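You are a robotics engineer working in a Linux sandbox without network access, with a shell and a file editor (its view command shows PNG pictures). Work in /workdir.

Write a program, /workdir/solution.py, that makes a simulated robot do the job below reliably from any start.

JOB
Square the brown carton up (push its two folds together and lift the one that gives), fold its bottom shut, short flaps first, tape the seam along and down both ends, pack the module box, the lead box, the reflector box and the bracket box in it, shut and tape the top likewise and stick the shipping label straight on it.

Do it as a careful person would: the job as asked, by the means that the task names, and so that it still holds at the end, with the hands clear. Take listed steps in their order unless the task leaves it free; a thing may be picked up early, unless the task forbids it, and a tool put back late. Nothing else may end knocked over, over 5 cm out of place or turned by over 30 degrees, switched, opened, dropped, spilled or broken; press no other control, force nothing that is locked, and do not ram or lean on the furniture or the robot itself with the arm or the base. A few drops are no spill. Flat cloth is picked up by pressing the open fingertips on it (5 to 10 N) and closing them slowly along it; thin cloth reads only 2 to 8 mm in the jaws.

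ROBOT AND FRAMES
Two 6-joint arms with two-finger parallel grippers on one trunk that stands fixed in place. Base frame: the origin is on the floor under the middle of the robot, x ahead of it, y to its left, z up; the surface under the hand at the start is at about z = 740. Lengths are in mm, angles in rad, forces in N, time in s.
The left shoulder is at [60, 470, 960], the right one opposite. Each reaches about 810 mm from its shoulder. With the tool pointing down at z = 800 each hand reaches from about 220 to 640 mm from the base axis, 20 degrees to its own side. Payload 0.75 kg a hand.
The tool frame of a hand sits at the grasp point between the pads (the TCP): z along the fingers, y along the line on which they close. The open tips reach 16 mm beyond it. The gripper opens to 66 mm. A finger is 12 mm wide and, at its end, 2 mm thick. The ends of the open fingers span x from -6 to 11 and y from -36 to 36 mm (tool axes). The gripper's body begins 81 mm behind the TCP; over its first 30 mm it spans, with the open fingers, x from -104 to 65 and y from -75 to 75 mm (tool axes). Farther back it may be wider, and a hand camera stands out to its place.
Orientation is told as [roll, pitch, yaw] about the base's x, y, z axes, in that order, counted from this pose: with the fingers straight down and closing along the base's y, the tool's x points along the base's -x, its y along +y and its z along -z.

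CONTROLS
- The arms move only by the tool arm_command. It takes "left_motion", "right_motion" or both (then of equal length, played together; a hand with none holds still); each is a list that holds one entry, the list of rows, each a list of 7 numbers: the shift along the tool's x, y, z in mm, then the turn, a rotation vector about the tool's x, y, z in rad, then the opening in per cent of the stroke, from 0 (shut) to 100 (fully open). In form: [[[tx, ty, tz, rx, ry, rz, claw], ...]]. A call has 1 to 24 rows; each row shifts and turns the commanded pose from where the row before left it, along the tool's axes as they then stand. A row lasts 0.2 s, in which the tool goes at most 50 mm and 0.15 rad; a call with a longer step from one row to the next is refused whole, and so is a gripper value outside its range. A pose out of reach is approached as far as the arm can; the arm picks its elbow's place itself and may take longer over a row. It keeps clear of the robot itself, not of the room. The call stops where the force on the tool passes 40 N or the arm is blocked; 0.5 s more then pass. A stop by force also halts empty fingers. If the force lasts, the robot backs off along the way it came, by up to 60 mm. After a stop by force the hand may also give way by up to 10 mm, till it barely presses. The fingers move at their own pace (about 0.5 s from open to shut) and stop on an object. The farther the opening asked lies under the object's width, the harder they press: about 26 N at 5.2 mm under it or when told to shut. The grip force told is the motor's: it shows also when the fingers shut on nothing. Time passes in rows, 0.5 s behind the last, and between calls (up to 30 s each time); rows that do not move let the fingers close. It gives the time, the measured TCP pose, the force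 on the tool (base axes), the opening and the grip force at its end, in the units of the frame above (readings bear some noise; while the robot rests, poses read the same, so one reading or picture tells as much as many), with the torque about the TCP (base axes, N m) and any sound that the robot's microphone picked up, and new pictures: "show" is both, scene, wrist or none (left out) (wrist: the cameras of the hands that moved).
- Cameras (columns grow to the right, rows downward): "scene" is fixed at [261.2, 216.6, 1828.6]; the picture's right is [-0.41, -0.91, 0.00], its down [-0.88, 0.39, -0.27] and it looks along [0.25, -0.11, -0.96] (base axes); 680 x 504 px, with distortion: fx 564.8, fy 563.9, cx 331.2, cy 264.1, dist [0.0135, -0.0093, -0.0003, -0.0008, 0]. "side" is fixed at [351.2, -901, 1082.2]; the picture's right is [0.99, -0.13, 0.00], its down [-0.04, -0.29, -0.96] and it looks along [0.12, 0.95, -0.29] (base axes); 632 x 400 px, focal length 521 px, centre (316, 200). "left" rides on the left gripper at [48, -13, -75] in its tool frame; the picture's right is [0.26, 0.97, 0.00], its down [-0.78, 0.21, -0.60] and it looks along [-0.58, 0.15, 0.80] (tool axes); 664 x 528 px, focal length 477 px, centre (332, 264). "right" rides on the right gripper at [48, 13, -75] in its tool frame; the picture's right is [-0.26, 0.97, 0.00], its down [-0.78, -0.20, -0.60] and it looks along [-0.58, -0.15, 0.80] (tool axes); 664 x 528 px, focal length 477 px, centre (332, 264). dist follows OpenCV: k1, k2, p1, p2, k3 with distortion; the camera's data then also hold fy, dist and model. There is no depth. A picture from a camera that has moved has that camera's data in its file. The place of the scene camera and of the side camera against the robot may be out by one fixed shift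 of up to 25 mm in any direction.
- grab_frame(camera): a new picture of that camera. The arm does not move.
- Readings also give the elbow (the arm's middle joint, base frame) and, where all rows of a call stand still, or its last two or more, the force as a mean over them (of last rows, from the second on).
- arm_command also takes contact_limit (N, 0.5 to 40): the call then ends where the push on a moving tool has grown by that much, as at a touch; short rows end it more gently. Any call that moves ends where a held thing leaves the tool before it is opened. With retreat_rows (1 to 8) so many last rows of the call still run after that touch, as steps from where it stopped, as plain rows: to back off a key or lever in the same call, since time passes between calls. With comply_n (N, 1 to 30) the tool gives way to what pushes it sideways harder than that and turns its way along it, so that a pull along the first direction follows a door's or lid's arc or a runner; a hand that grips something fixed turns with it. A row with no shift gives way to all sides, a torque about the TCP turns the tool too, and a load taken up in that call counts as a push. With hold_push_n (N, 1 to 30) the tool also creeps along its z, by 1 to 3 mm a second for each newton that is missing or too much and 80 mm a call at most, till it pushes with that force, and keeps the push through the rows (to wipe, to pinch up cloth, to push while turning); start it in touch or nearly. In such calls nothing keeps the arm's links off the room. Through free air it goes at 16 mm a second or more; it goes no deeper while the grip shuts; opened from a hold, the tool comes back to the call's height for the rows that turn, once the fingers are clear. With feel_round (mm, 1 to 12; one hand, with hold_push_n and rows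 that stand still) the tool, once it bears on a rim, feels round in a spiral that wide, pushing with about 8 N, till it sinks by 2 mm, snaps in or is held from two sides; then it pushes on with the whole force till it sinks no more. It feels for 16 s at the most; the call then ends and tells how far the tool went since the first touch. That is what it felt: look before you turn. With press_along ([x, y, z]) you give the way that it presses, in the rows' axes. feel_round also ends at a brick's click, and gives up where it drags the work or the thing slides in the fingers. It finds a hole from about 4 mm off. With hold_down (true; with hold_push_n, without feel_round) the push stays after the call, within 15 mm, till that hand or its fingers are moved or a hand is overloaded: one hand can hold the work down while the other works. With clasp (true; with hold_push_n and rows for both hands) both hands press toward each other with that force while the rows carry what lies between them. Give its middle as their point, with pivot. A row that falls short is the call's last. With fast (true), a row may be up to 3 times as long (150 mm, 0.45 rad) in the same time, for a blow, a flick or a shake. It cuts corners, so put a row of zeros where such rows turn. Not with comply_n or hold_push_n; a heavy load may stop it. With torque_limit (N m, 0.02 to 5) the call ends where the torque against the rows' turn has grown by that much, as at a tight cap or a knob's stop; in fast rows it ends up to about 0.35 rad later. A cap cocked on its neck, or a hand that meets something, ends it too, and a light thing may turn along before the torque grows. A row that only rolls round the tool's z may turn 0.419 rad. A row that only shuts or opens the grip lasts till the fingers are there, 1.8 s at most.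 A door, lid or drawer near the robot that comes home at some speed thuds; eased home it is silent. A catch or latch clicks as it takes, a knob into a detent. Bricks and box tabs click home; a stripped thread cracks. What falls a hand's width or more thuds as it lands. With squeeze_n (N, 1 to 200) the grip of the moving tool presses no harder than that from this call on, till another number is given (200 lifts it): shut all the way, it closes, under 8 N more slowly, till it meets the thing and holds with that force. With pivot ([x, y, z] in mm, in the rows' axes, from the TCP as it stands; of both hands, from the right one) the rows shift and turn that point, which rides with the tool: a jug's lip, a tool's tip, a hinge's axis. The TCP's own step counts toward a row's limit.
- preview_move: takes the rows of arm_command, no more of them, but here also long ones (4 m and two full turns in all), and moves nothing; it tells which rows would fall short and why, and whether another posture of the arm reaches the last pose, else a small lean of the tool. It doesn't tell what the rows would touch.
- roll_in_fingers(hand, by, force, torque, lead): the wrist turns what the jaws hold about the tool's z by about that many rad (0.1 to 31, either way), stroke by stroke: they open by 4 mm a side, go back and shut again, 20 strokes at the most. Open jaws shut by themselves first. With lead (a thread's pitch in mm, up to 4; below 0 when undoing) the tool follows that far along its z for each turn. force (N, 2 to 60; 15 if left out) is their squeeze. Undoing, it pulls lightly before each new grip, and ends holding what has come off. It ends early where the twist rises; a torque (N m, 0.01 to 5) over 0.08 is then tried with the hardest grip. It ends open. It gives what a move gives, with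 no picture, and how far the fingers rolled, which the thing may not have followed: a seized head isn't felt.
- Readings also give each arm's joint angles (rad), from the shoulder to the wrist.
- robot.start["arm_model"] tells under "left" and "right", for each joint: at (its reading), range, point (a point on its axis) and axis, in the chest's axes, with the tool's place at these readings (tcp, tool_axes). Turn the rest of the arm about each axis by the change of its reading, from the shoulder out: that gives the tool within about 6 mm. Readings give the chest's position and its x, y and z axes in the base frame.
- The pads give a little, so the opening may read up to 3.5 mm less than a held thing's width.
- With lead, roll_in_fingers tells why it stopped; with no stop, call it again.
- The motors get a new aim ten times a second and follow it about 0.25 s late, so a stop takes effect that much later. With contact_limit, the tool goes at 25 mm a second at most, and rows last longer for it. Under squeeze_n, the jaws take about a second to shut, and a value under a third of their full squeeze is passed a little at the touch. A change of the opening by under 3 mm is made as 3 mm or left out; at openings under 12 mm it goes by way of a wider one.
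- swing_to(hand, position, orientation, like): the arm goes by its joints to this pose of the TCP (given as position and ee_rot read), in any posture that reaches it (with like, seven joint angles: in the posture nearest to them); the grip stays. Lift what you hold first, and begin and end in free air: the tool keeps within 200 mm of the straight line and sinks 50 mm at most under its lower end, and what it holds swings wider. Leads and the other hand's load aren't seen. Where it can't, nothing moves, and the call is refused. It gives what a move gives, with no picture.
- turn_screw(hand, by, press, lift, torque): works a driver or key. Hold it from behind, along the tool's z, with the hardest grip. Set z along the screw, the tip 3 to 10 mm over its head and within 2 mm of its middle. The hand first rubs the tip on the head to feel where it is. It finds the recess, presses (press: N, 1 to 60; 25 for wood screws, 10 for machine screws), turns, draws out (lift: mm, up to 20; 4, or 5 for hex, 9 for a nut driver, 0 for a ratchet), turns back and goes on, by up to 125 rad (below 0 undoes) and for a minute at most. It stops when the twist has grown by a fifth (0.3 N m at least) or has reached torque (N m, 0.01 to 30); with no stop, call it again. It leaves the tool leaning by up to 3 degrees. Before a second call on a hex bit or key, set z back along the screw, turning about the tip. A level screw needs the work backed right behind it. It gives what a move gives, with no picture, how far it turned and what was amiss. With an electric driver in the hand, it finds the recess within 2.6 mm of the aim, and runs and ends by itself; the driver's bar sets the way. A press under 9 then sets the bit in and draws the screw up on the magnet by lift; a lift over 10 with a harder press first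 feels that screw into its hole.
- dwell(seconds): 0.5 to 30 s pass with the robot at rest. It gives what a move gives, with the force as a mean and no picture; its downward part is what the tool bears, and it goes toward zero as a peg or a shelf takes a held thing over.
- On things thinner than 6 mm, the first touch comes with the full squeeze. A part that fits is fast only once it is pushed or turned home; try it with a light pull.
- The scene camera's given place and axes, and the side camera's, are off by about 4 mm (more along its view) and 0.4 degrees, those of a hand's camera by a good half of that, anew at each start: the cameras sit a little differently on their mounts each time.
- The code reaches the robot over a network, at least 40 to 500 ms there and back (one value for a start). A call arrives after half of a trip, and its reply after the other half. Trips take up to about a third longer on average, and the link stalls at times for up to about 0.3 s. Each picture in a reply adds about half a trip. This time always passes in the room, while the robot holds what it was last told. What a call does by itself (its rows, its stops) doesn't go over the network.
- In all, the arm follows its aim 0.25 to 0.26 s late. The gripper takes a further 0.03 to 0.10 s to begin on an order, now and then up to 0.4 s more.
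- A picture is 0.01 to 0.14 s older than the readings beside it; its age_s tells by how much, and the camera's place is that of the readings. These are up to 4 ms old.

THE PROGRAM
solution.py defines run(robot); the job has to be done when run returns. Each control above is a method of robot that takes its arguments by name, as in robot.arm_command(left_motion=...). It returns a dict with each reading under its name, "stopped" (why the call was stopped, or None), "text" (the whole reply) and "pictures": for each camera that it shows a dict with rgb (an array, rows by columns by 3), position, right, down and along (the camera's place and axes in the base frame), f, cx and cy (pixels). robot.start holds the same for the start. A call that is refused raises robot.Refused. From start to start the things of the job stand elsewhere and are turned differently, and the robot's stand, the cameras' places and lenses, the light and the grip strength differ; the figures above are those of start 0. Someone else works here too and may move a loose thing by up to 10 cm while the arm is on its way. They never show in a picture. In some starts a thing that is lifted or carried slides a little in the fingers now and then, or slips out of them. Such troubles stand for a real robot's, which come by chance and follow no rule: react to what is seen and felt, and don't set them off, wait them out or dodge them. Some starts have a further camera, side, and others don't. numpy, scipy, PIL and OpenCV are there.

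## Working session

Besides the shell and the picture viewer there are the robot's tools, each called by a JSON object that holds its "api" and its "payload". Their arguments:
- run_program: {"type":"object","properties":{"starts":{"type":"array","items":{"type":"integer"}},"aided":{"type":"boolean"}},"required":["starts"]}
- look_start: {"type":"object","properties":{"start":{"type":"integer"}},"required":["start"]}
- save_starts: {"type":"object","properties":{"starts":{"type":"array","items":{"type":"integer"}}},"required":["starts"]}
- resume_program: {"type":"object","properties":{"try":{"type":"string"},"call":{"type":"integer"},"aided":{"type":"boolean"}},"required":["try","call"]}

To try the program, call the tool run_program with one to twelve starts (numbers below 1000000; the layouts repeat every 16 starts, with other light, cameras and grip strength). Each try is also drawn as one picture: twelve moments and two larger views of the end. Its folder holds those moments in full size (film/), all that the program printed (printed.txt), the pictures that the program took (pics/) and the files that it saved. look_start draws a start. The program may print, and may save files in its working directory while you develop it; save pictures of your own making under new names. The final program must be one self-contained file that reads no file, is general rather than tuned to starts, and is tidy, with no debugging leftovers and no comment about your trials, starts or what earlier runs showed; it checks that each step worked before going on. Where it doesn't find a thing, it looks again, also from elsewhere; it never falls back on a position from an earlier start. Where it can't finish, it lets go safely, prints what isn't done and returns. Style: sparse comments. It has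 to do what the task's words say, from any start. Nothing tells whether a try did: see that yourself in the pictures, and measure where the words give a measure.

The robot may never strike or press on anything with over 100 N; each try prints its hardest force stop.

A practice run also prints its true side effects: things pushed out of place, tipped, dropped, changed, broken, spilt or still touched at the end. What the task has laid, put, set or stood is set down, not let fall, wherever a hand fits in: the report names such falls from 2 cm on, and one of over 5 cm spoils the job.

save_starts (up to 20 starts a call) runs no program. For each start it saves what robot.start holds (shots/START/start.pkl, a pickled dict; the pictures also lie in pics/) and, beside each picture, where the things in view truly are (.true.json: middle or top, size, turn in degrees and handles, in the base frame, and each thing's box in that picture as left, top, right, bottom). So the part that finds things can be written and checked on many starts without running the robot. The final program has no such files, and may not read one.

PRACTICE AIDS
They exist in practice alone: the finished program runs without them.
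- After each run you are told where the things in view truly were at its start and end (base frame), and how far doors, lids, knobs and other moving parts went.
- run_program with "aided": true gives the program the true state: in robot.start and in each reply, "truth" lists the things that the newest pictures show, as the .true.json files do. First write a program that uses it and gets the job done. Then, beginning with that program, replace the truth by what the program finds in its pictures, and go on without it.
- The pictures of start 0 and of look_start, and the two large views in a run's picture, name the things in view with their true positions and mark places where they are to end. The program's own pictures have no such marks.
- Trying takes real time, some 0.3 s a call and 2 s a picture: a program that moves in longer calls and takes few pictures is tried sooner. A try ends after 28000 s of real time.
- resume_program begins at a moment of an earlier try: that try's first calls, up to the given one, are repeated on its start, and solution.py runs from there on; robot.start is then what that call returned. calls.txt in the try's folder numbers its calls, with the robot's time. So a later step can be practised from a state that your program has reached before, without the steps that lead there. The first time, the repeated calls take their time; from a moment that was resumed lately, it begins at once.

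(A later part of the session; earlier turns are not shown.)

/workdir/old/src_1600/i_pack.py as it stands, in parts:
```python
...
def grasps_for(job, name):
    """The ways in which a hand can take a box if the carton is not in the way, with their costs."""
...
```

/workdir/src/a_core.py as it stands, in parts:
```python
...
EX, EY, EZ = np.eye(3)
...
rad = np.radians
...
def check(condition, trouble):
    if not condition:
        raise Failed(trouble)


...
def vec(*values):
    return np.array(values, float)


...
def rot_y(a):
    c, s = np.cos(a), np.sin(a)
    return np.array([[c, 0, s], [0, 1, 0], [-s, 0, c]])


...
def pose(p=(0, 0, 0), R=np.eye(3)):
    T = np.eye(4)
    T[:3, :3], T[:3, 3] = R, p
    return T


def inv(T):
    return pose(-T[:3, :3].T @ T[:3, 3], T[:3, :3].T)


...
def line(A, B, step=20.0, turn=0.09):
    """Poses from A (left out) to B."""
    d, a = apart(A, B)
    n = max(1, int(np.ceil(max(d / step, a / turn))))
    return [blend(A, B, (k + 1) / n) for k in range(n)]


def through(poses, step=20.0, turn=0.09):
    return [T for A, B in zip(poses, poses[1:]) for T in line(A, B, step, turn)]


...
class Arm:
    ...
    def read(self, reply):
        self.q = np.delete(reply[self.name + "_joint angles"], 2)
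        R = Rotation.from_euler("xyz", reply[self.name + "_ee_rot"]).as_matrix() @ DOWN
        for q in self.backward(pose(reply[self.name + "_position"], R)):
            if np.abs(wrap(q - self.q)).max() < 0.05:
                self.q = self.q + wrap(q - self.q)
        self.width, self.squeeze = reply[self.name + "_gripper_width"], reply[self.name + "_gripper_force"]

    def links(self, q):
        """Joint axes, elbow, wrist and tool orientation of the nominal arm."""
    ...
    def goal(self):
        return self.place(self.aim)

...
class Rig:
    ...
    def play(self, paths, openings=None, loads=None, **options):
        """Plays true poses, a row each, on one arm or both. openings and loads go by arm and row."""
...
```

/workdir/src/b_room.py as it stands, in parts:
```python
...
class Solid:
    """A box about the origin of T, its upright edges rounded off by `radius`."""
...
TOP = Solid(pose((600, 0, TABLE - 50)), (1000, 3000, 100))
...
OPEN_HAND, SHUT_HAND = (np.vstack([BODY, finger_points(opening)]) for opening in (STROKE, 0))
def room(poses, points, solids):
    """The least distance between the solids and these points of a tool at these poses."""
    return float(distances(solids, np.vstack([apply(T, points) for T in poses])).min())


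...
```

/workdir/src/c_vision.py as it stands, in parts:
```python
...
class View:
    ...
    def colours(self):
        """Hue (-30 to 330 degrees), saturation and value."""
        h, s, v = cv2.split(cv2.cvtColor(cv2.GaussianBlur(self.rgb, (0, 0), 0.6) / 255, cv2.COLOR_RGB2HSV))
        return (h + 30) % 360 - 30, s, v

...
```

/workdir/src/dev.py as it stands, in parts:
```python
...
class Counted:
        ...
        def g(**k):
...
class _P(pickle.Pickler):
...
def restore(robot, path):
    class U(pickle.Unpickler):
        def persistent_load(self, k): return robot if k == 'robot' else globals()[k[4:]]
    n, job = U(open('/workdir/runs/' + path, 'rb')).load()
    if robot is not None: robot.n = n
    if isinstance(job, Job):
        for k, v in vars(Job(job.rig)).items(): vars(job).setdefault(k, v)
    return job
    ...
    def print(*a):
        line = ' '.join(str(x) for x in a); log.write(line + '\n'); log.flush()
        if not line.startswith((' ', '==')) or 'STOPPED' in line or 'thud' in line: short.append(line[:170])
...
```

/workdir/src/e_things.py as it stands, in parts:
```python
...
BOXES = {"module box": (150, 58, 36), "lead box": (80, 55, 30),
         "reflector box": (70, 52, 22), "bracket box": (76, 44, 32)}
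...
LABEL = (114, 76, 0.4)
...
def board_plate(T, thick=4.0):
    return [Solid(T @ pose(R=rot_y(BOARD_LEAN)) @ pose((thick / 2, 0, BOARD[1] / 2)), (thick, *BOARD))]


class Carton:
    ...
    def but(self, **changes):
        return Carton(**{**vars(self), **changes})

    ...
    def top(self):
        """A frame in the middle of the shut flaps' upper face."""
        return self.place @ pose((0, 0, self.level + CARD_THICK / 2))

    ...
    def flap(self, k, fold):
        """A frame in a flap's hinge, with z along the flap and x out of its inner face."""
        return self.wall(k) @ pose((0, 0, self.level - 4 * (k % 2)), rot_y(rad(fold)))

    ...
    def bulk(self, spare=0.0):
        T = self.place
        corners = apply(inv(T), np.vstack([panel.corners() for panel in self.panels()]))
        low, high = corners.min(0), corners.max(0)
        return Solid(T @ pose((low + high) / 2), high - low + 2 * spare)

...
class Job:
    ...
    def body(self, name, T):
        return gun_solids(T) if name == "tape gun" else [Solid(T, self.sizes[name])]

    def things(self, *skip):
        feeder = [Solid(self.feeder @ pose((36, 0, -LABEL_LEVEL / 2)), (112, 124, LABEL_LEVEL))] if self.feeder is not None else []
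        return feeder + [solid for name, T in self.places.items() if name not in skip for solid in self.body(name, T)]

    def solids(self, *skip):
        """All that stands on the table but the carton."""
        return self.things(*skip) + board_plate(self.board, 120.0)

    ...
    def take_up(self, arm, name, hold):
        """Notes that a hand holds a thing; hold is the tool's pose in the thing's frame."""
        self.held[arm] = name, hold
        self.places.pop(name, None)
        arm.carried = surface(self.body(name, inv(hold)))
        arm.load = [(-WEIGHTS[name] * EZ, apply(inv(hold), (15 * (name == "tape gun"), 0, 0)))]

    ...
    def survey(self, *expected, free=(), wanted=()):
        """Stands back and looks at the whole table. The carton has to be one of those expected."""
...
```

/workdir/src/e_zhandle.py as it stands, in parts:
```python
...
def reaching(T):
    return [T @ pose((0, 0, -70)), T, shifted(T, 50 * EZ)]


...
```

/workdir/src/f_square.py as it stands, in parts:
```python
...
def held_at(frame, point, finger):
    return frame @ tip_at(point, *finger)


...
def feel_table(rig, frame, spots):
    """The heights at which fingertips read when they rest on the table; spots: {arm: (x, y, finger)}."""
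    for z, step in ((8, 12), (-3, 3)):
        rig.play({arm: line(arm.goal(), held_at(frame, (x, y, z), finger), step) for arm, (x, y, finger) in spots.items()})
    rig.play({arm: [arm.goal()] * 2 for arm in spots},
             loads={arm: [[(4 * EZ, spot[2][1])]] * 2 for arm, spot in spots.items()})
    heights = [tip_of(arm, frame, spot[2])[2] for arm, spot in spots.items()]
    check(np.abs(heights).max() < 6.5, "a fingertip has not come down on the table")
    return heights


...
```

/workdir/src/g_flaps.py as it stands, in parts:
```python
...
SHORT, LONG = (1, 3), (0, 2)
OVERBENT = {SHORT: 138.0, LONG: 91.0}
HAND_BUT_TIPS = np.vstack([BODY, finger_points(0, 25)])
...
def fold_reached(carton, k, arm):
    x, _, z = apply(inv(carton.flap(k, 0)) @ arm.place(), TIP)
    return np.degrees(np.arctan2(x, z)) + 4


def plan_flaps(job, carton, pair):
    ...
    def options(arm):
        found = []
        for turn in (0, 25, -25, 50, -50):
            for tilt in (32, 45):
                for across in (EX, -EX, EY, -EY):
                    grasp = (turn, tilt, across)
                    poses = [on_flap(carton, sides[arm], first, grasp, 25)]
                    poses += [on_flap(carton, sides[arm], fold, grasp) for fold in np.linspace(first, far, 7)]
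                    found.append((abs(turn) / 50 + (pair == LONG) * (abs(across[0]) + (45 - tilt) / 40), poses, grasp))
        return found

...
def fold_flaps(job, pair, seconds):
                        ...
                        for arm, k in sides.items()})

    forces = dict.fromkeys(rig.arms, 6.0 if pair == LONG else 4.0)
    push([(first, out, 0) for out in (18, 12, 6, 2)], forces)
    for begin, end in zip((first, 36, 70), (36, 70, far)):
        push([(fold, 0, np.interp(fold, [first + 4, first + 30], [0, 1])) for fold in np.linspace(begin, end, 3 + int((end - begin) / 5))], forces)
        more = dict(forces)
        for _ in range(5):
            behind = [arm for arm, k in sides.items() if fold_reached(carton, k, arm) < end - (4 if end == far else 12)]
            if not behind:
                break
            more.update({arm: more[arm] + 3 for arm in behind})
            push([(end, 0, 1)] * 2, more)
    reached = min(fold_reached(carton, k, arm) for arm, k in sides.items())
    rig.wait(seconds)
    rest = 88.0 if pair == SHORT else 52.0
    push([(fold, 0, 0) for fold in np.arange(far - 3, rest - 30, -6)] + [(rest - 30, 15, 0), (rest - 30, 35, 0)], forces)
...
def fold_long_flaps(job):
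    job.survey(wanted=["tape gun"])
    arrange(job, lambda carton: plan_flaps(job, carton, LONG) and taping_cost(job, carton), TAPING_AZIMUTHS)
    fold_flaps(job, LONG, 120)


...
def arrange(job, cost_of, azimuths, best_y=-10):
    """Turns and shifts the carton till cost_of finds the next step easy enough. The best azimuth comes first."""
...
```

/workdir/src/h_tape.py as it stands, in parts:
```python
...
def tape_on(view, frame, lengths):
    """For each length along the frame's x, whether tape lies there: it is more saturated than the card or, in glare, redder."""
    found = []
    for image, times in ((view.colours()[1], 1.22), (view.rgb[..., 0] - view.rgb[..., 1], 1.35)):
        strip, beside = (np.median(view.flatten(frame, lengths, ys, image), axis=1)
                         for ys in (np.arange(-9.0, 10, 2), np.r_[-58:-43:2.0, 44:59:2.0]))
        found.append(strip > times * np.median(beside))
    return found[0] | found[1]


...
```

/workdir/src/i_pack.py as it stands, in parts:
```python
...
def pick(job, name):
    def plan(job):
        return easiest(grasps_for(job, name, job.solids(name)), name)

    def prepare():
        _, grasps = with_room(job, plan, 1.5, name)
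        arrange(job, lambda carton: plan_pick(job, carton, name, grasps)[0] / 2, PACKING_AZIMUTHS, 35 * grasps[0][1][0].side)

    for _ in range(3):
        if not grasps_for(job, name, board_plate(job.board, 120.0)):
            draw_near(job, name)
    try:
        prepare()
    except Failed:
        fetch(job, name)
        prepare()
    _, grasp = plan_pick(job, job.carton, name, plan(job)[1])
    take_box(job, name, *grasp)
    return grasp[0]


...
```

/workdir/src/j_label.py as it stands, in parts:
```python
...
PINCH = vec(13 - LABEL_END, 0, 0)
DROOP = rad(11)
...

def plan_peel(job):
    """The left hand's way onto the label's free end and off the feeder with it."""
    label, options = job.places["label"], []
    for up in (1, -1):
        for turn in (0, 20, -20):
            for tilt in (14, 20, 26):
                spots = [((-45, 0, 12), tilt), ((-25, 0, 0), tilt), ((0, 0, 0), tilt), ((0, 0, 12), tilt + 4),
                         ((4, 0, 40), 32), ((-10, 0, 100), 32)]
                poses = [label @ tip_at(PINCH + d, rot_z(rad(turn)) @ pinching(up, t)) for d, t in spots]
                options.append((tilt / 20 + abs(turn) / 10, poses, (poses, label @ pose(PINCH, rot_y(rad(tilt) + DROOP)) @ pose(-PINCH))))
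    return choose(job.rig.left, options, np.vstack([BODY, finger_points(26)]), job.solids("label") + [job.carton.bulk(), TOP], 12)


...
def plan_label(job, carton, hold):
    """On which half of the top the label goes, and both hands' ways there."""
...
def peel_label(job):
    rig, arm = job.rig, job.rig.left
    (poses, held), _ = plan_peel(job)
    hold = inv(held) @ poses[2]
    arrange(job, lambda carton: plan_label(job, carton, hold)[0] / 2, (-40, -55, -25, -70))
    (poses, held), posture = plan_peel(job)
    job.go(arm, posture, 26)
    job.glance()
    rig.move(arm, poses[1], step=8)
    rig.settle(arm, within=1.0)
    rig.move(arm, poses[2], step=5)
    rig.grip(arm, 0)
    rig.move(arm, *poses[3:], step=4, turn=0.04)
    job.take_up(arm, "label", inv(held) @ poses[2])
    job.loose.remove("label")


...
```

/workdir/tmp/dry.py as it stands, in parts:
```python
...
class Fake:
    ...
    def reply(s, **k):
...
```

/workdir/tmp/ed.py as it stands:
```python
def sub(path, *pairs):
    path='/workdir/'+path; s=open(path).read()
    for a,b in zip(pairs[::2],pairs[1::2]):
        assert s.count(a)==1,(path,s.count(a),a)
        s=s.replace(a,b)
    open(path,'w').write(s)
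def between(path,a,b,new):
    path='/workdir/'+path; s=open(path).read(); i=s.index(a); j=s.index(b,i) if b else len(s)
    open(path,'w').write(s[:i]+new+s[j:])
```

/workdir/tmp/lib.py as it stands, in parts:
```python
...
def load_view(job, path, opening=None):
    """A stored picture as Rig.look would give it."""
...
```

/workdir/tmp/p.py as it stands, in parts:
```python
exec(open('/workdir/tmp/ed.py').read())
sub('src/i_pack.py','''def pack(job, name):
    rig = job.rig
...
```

View /workdir/tmp/m.png

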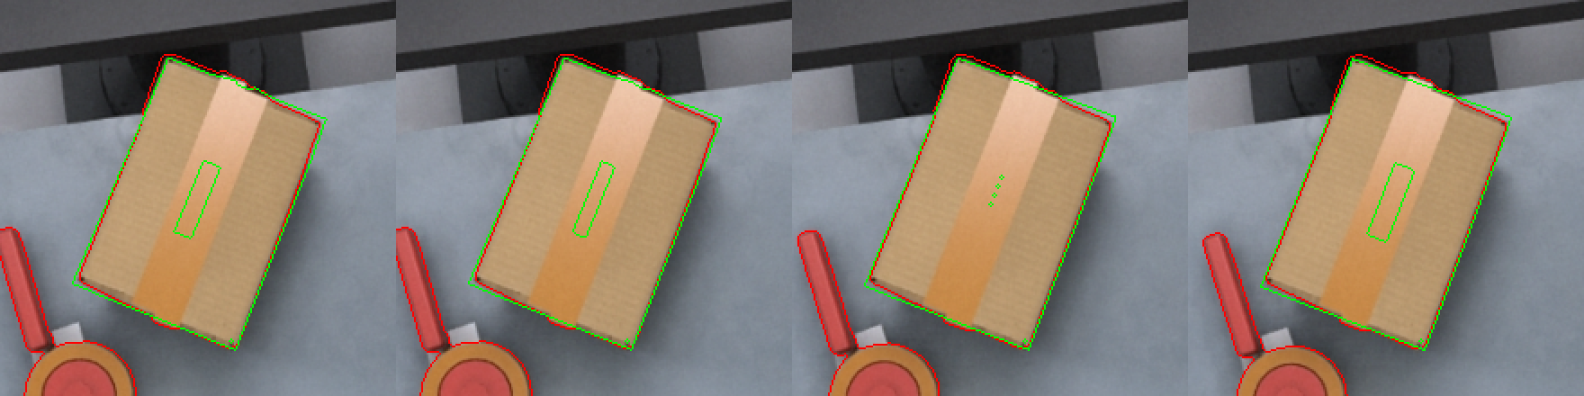

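```bash
cd /workdir; cat > tmp/e1.py <<'E'
exec(open('/workdir/tmp/ed.py').read())
sub('src/a_core.py', '''reply[self.name + "_gripper_force"]
''', '''reply[self.name + "_gripper_force"]
        self.force = vec(*reply[self.name + "_contact_force"])
''')
between('src/f_square.py', '    for z, step in ((8, 12), (-3, 3)):', '    heights = [tip_of', '''    def light():
        return [arm for arm in spots if arm.force[2] < 17]

    for z, step in ((8, 12), (2, 3), (-0.5, 3), (-3, 3)):
        if light():
            rig.play({arm: line(arm.goal(), held_at(frame, (*spots[arm][:2], z), spots[arm][2]), step) for arm in light()})
    if light():
        rig.play({arm: [arm.goal()] * 2 for arm in light()}, loads={arm: [[(4 * EZ, spots[arm][2][1])]] * 2 for arm in spots})
''')
sub('src/f_square.py', 'check(np.abs(heights).max() < 6.5,', 'check(np.abs(heights).max() < 7.5,')
sub('src/g_flaps.py', 'LONG: 91.0}', 'LONG: 90.0}',
 '''if fold_reached(carton, k, arm) < end - (4 if end == far else 12)]''',
 '''if fold_reached(carton, k, arm) < end - (3.5 if end == far else 12)
                      and -arm.force @ carton.flap(k, end)[:3, 0] < 24]''',
 '''    job.survey(wanted=["tape gun"])
    arrange(job, lambda carton: plan_flaps''', '''    job.survey(*(job.carton.but(long=fold) for fold in (job.carton.long, 0.0, 40.0)), wanted=["tape gun"])
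    arrange(job, lambda carton: plan_flaps''')
sub('src/h_tape.py', '''it is more saturated than the card or, in glare, redder."""''', '''it is more saturated than the card or, in glare, lighter."""''',
 '''    found = []
    for image, times in ((view.colours()[1], 1.22), (view.rgb[..., 0] - view.rgb[..., 1], 1.35)):''',
 '''    found, red = [], view.rgb[..., 0]
    for image, times in ((view.colours()[1], 1.22), (red - view.rgb[..., 1], 1.35), (red, 1.15)):''',
 'return found[0] | found[1]', 'return np.any(found, axis=0)')
sub('src/e_things.py', '''        return feeder + [solid for name, T in self.places.items() if name not in skip for solid in self.body(name, T)]
''', '''        return feeder + [solid for name, T in self.places.items() if name not in skip
                         for solid in ([Solid(T, LABEL + vec(6, 6, 20))] if name == "label" else self.body(name, T))]
''')
sub('src/j_label.py', 'def plan_peel(job):\n    """The left hand\'s way onto the label\'s free end and off the feeder with it."""',
 'def plan_peel(job, carton):\n    """The left hand\'s way onto the label\'s free end and off the feeder with it, and its hold on the label."""',
 '''                options.append((tilt / 20 + abs(turn) / 10, poses, (poses, label @ pose(PINCH, rot_y(rad(tilt) + DROOP)) @ pose(-PINCH))))
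''', '''                held = label @ pose(PINCH, rot_y(rad(tilt) + DROOP)) @ pose(-PINCH)
                options.append((tilt / 20 + abs(turn) / 10, poses, (poses, inv(held) @ poses[2])))
''', 'job.solids("label") + [job.carton.bulk(), TOP], 12)', 'job.solids("label") + [carton.bulk(), TOP], 12)',
 '''    (poses, held), _ = plan_peel(job)
    hold = inv(held) @ poses[2]
    arrange(job, lambda carton: plan_label(job, carton, hold)[0] / 2, (-40, -55, -25, -70))
    (poses, held), posture = plan_peel(job)
''', '''    arrange(job, lambda carton: plan_label(job, carton, plan_peel(job, carton)[0][1])[0] / 2, (-40, -55, -25, -70))
    (poses, hold), posture = plan_peel(job, job.carton)
''', 'job.take_up(arm, "label", inv(held) @ poses[2])', 'job.take_up(arm, "label", hold)')
sub('src/i_pack.py', 'if not grasps_for(job, name, board_plate(job.board, 120.0)):', 'if not grasps_for(job, name, job.solids("tape gun", *BOXES)):')
E
python3 tmp/e1.py; grep -n "force" src/a_core.py | head; cat > tmp/a5.py <<'E'
exec(open('/workdir/tmp/lib.py').read())
job=restore(None,'112_start49/ck_11_shove_module.pkl')
for c,(a,h,q) in sorted(grasps_for(job,'lead box',job.solids('lead box')),key=lambda g:g[0]): print(round(c,2),a.name,(h[:3,2]*100).round(), room(through(reaching(job.places['lead box']@h),5),OPEN_HAND,job.solids('lead box')))
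job=restore(None,'112_start53/ck_failed.pkl')
for p in ('301_scene','381_scene','382_scene'):
    v=load_view(job,f'112_start53/pics/{p}.png'); print(tape_on(v,job.carton.top(),np.arange(-102.0,103,3)).mean())
E
python3 tmp/a5.py; sed -n '/^def room/,/^def rate/p' src/b_room.py
```

```text
171:        self.width, self.squeeze = reply[self.name + "_gripper_width"], reply[self.name + "_gripper_force"]
172:        self.force = vec(*reply[self.name + "_contact_force"])
227:    def torque(self, q, force, point, first=5):
228:        """Joint torques (N m) from a force at a point carried by joint `first`."""
231:        t = (axes * np.cross(point - centres, force)).sum(1) / 1000
245:        """Takes q as the next aim and gives the angles to tell; a load is (force, point in the tool)."""
1.39 left [-67.   0. -74.] 4.749796390533447
1.53 left [-67.   0. -74.] 4.129909515380859
0.043478260869565216
1.0
1.0
def room(poses, points, solids):
    """The least distance between the solids and these points of a tool at these poses."""
    return float(distances(solids, np.vstack([apply(T, points) for T in poses])).min())


def tip_at(point, R, tip=TIP):
    """The tool pose that has this tip at this point."""
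    return pose(vec(*point) - R @ tip, R)


def posture_for(arm, poses, near=None, bend=0):
    """The posture at the first pose from which the arm passes through them all with most to spare; bend: the wrist's sign."""
    best = (-1.0, None)
    for first in arm.postures(poses[0]):
        q, spare = first, 1.0 if bend * first[4] >= 0 else -1.0
        for T in poses:
            last, q = q, arm.solve(T, q)
            if q is None:
                spare = -1.0
                break
            spare = min(spare, margin(q), 0.6 * (q[2] - 0.33), 0.7 - np.abs(q - last).max(),
                        0.09 + abs(q[4]) * (q[4] * last[4] > 0))
        if near is not None:
            way = np.abs(first - near).sum()
            spare = max(spare - 0.01 * way, min(spare - 0.04, 0.0) - 0.001 * way)
        if spare > best[0]:
            best = (spare, first)
    return best


def lean(azimuth, tilt):
    """A direction `tilt` degrees off straight down, toward `azimuth` degrees."""
    a, t = rad(azimuth), rad(tilt)
    return vec(np.sin(t) * np.cos(a), np.sin(t) * np.sin(a), -np.cos(t))


def stance(azimuth, tilt, roll=0.0):
    """Tool axes for a leaning hand; with no roll its fingers lie side by side, the camera underneath."""
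    return tool_axes(lean(azimuth, tilt), vec(-np.sin(rad(azimuth)), np.cos(rad(azimuth)), 0)) @ rot_z(rad(roll))


def touch(point, normal, R, out=0.0):
    """The pose in which shut fingertips meet a face at this point."""
    return tip_at(point + normal * (out + np.abs(normal @ R)[:2] @ (6, 2.25)), R)


def rate(arm, options, points, solids, enough=20.0, moving=(), bend=0):
```

```bash
cd /workdir && ls -la src tmp | head -100 && wc -l src/*.py && cat build.sh && cat tmp/full.py
```

```text
src:
total 168
drwxr-xr-x  2 agent agent  4096 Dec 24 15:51 .
drwxr-xr-x 10 agent agent  4096 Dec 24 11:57 ..
-rw-r--r--  1 agent agent 14208 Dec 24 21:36 a_core.py
-rw-r--r--  1 agent agent 12196 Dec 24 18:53 b_room.py
-rw-r--r--  1 agent agent  9752 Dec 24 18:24 c_vision.py
-rw-r--r--  1 agent agent  8265 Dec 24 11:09 d_calib.py
-rw-r--r--  1 agent agent  6128 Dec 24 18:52 dev.py
-rw-r--r--  1 agent agent 17986 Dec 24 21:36 e_things.py
-rw-r--r--  1 agent agent  6599 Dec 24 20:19 e_zhandle.py
-rw-r--r--  1 agent agent 16125 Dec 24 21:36 f_square.py
-rw-r--r--  1 agent agent 13097 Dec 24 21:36 g_flaps.py
-rw-r--r--  1 agent agent 16990 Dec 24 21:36 h_tape.py
-rw-r--r--  1 agent agent  8069 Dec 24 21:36 i_pack.py
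-rw-r--r--  1 agent agent  6170 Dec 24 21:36 j_label.py
-rw-r--r--  1 agent agent  2490 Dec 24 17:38 k_run.py

tmp:
total 25548
drwxr-xr-x  2 agent agent    4096 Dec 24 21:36 .
drwxr-xr-x 10 agent agent    4096 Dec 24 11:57 ..
-rw-r--r--  1 agent agent  285901 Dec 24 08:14 005_start1.pkl
-rw-r--r--  1 agent agent  259348 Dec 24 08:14 005_start13.pkl
-rw-r--r--  1 agent agent  283941 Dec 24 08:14 005_start17.pkl
-rw-r--r--  1 agent agent  493851 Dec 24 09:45 a.png
-rw-r--r--  1 agent agent     605 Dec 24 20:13 a1.py
-rw-r--r--  1 agent agent     600 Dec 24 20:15 a2.py
-rw-r--r--  1 agent agent     416 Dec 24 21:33 a3.py
-rw-r--r--  1 agent agent     923 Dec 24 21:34 a4.py
-rw-r--r--  1 agent agent     533 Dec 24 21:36 a5.py
-rw-r--r--  1 agent agent  376290 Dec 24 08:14 c0.png
-rw-r--r--  1 agent agent  370817 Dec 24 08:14 c1.png
-rw-r--r--  1 agent agent  351415 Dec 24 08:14 c10.png
-rw-r--r--  1 agent agent  360196 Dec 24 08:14 c11.png
-rw-r--r--  1 agent agent  343452 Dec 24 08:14 c12.png
-rw-r--r--  1 agent agent  420080 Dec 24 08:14 c13.png
-rw-r--r--  1 agent agent  356604 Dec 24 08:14 c14.png
-rw-r--r--  1 agent agent  402362 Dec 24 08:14 c15.png
-rw-r--r--  1 agent agent  349970 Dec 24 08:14 c16.png
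-rw-r--r--  1 agent agent  358411 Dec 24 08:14 c17.png
-rw-r--r--  1 agent agent  407373 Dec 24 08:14 c18.png
-rw-r--r--  1 agent agent  447356 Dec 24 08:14 c19.png
-rw-r--r--  1 agent agent  374339 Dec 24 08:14 c2.png
-rw-r--r--  1 agent agent  363304 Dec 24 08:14 c20.png
-rw-r--r--  1 agent agent  414894 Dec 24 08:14 c21.png
-rw-r--r--  1 agent agent  530842 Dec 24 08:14 c22.png
-rw-r--r--  1 agent agent  487961 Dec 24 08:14 c23.png
-rw-r--r--  1 agent agent  494160 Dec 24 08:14 c24.png
-rw-r--r--  1 agent agent  491438 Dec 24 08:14 c25.png
-rw-r--r--  1 agent agent  530439 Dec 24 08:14 c26.png
-rw-r--r--  1 agent agent  493466 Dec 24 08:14 c27.png
-rw-r--r--  1 agent agent  499003 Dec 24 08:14 c28.png
-rw-r--r--  1 agent agent  503753 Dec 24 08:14 c29.png
-rw-r--r--  1 agent agent  397209 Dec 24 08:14 c3.png
-rw-r--r--  1 agent agent  505506 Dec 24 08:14 c30.png
-rw-r--r--  1 agent agent  490942 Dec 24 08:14 c31.png
-rw-r--r--  1 agent agent  478021 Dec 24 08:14 c32.png
-rw-r--r--  1 agent agent  526535 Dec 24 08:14 c33.png
-rw-r--r--  1 agent agent  496694 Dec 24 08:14 c34.png
-rw-r--r--  1 agent agent  477722 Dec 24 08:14 c35.png
-rw-r--r--  1 agent agent  477934 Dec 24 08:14 c36.png
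-rw-r--r--  1 agent agent  512315 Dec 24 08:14 c37.png
-rw-r--r--  1 agent agent  496701 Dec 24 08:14 c38.png
-rw-r--r--  1 agent agent  510424 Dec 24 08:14 c39.png
-rw-r--r--  1 agent agent  418559 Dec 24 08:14 c4.png
-rw-r--r--  1 agent agent  521160 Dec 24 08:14 c40.png
-rw-r--r--  1 agent agent  497589 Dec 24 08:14 c41.png
-rw-r--r--  1 agent agent  496021 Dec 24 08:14 c42.png
-rw-r--r--  1 agent agent  476832 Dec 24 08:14 c43.png
-rw-r--r--  1 agent agent  505924 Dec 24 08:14 c44.png
-rw-r--r--  1 agent agent  430649 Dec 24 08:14 c5.png
-rw-r--r--  1 agent agent  458259 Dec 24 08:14 c6.png
-rw-r--r--  1 agent agent  393236 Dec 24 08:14 c7.png
-rw-r--r--  1 agent agent  421182 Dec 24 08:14 c8.png
-rw-r--r--  1 agent agent  377798 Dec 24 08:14 c9.png
-rw-r--r--  1 agent agent    4415 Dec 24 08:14 calib1.py
-rw-r--r--  1 agent agent    2371 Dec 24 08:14 calib2.py
-rw-r--r--  1 agent agent    3818 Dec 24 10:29 common.py
-rw-r--r--  1 agent agent    1531 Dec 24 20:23 d1.txt
-rw-r--r--  1 agent agent    1489 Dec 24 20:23 d2.txt
-rw-r--r--  1 agent agent    1635 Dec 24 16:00 dbg.py
-rw-r--r--  1 agent agent    2817 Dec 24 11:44 dry.log
-rw-r--r--  1 agent agent    3965 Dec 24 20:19 dry.py
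-rw-r--r--  1 agent agent     758 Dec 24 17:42 dry_0.log
-rw-r--r--  1 agent agent     692 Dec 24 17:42 dry_12.log
-rw-r--r--  1 agent agent     773 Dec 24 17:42 dry_4.log
-rw-r--r--  1 agent agent     797 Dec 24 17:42 dry_8.log
-rw-r--r--  1 agent agent    3554 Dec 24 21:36 e1.py
-rw-r--r--  1 agent agent     918 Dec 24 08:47 e10.py
-rw-r--r--  1 agent agent    1536 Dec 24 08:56 e11.py
-rw-r--r--  1 agent agent    3676 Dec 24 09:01 e12.py
-rw-r--r--  1 agent agent    3188 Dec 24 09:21 e13.py
-rw-r--r--  1 agent agent    2586 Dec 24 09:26 e14.py
-rw-r--r--  1 agent agent    2408 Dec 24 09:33 e15.py
-rw-r--r--  1 agent agent    1048 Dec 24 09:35 e16.py
-rw-r--r--  1 agent agent    2033 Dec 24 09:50 e17.py
-rw-r--r--  1 agent agent    1345 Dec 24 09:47 e18.py
-rw-r--r--  1 agent agent    1244 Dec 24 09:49 e19.py
-rw-r--r--  1 agent agent    1449 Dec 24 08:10 e2.py
   378 src/a_core.py
   278 src/b_room.py
   204 src/c_vision.py
   177 src/d_calib.py
   117 src/dev.py
   367 src/e_things.py
   156 src/e_zhandle.py
   344 src/f_square.py
   256 src/g_flaps.py
   357 src/h_tape.py
   178 src/i_pack.py
   143 src/j_label.py
    66 src/k_run.py
  3021 total
#!/bin/bash
# usage: build.sh [extra dev file]
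cd /workdir; cat src/[a-z]_*.py > solution.py
if [ -n "$1" ]; then cat src/dev.py "$@" >> solution.py; fi
python3 -m py_compile solution.py
def run(robot): quiet_run(robot, tries=3)
```

```bash
cd /workdir; cat tmp/dry.py
```

```text
# kinematic dry run with perfect perception: python3 tmp/dry.py layouts...
import sys
exec(open('/workdir/tmp/lib.py').read())
TR = pickle.load(open('/workdir/tmp/layouts.pkl', 'rb'))
class Fake:
    class Refused(Exception): pass
    def __init__(s, n): s.start = pickle.load(open(f'/workdir/shots/{n}/start.pkl', 'rb')); s.t = 0; s.calls = 0
    def reply(s, **k):
        r = dict(time=s.t, stopped=None, text='heard: rip', pictures={}, truth=[])
        for a in RIG.arms:
            T = a.forward(a.aim); r[a.name + '_position'] = T[:3, 3]; r[a.name + '_ee_rot'] = Rotation.from_matrix(T[:3, :3] @ DOWN).as_euler('xyz'); r[a.name + '_joint angles'] = np.insert(a.aim, 2, 0)
            w = 0
            for name, P in list(JOB.places.items()):
                if name == 'tape gun' and np.linalg.norm(apply(P, (-39, -18, 0)) - T[:3, 3]) < 15: w = 22
                if name in BOXES and distances([Solid(P, JOB.sizes[name])], T[:3, 3])[0] < 8 and s.open[a.name]: w = np.abs(T[:3, 1] @ P[:3, :3]) @ JOB.sizes[name]
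            if a in JOB.held: w = a.width
            r[a.name + '_gripper_width'] = max(a.claw * .66, w); r[a.name + '_gripper_force'] = 26; r[a.name + '_contact_force'] = r[a.name + '_ft_torque'] = [0, 0, 0]
            s.open[a.name] = r[a.name + '_gripper_width'] > 10
        s.calls += 1
        return r
    open = dict(left=True, right=True)
    arm_command = swing_to = dwell = grab_frame = reply
def fake_survey(job, *expected, free=(), wanted=()):
    job.park()
    c = job.carton
    if c.lying and c.angle > 30: c.angle = 45.0
    if 'drawn' in vars(job): job.places[job.drawn[0]] = job.drawn[1]; del job.drawn
Job.survey = fake_survey; Job.glance = lambda job: None
Job.sight = lambda *a: True; Job.still_there = lambda *a: (1, 1)
Job.sight_carton = lambda job, view, expected, *a, **k: expected[0]
Rig.look = lambda *a: None
tape_on = lambda *a: np.ones(3)
def seam_taped(job):
    job.n_seam = getattr(job, 'n_seam', 0) + 1
    return 0.0 if job.n_seam == 3 else 1.0
seen_inside = lambda *a: True
sight_label = lambda job, T: T
sight_roller = lambda job, **k: None
press_wall = lambda *a: (12, 7, 0)
Job.look_in_hand = lambda *a: None
_draw = draw_near
def draw_near(job, name):
    B = job.places[name]; job.drawn = (name, shifted(B, -75 * unit((B[:3, 3] - job.rig.left.shoulder) * (1, 1, 0)))); print('   (draw near)', name); _draw(job, name)
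_slide, _take = slide_gun, take_box
def slide_gun(job, T): print('   (slide gun)', (flat_values(T) * (1, 1, 57.3)).round()); _slide(job, T)
_pb = Job.put_back
def put_back(job, arm):
    name = job.held[arm][0]; _pb(job, arm)
    if name != 'tape gun': print('   (aside)', name, (flat_values(job.places[name]) * (1, 1, 57.3)).round())
Job.put_back = put_back
def dry(n, verbose=False):
    global RIG, JOB
    robot = Fake(n % 16); RIG = Rig(robot); JOB = job = Job(RIG); L = TR[n]
    job.edge, job.board, job.carton = L['edge'], planar(*L['board']), Carton(planar(*L['carton']), angle=2.0, lying=True)
    job.span = L['span']; job.places = {k: v.copy() for k, v in L['places'].items()}; job.feeder = job.places['label']; job.gun_home = job.places['tape gun']
    for a in RIG.arms: RIG.swing(a, parked(a))
    out = []
    for k, step in list(enumerate(FLAT_STEPS))[2:]:
        t = time.process_time(); c = robot.calls
        try: step[0](job, *step[1:])
        except Failed as e:
            print(n, 'FAILED', k, step[0].__name__, step[1:], e, [f'{f.name}:{f.lineno}' for f in traceback.extract_tb(e.__traceback__)][1:], _told(job.carton)); return job
        if verbose: print(' ', k, step[0].__name__, f'{time.process_time() - t:.1f}s {robot.calls - c} calls', _told(job.carton))
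    stand_back(job)
    print(n, 'ok', robot.calls, 'calls', _told(job.carton), {k[:3]: v[:2, 3].round() for k, v in job.packed.items()})
    return job
if __name__ == '__main__':
    ns = [int(a) for a in sys.argv[1:]] or range(16)
    for n in ns: dry(n, len(ns) == 1); sys.stdout.flush()
```

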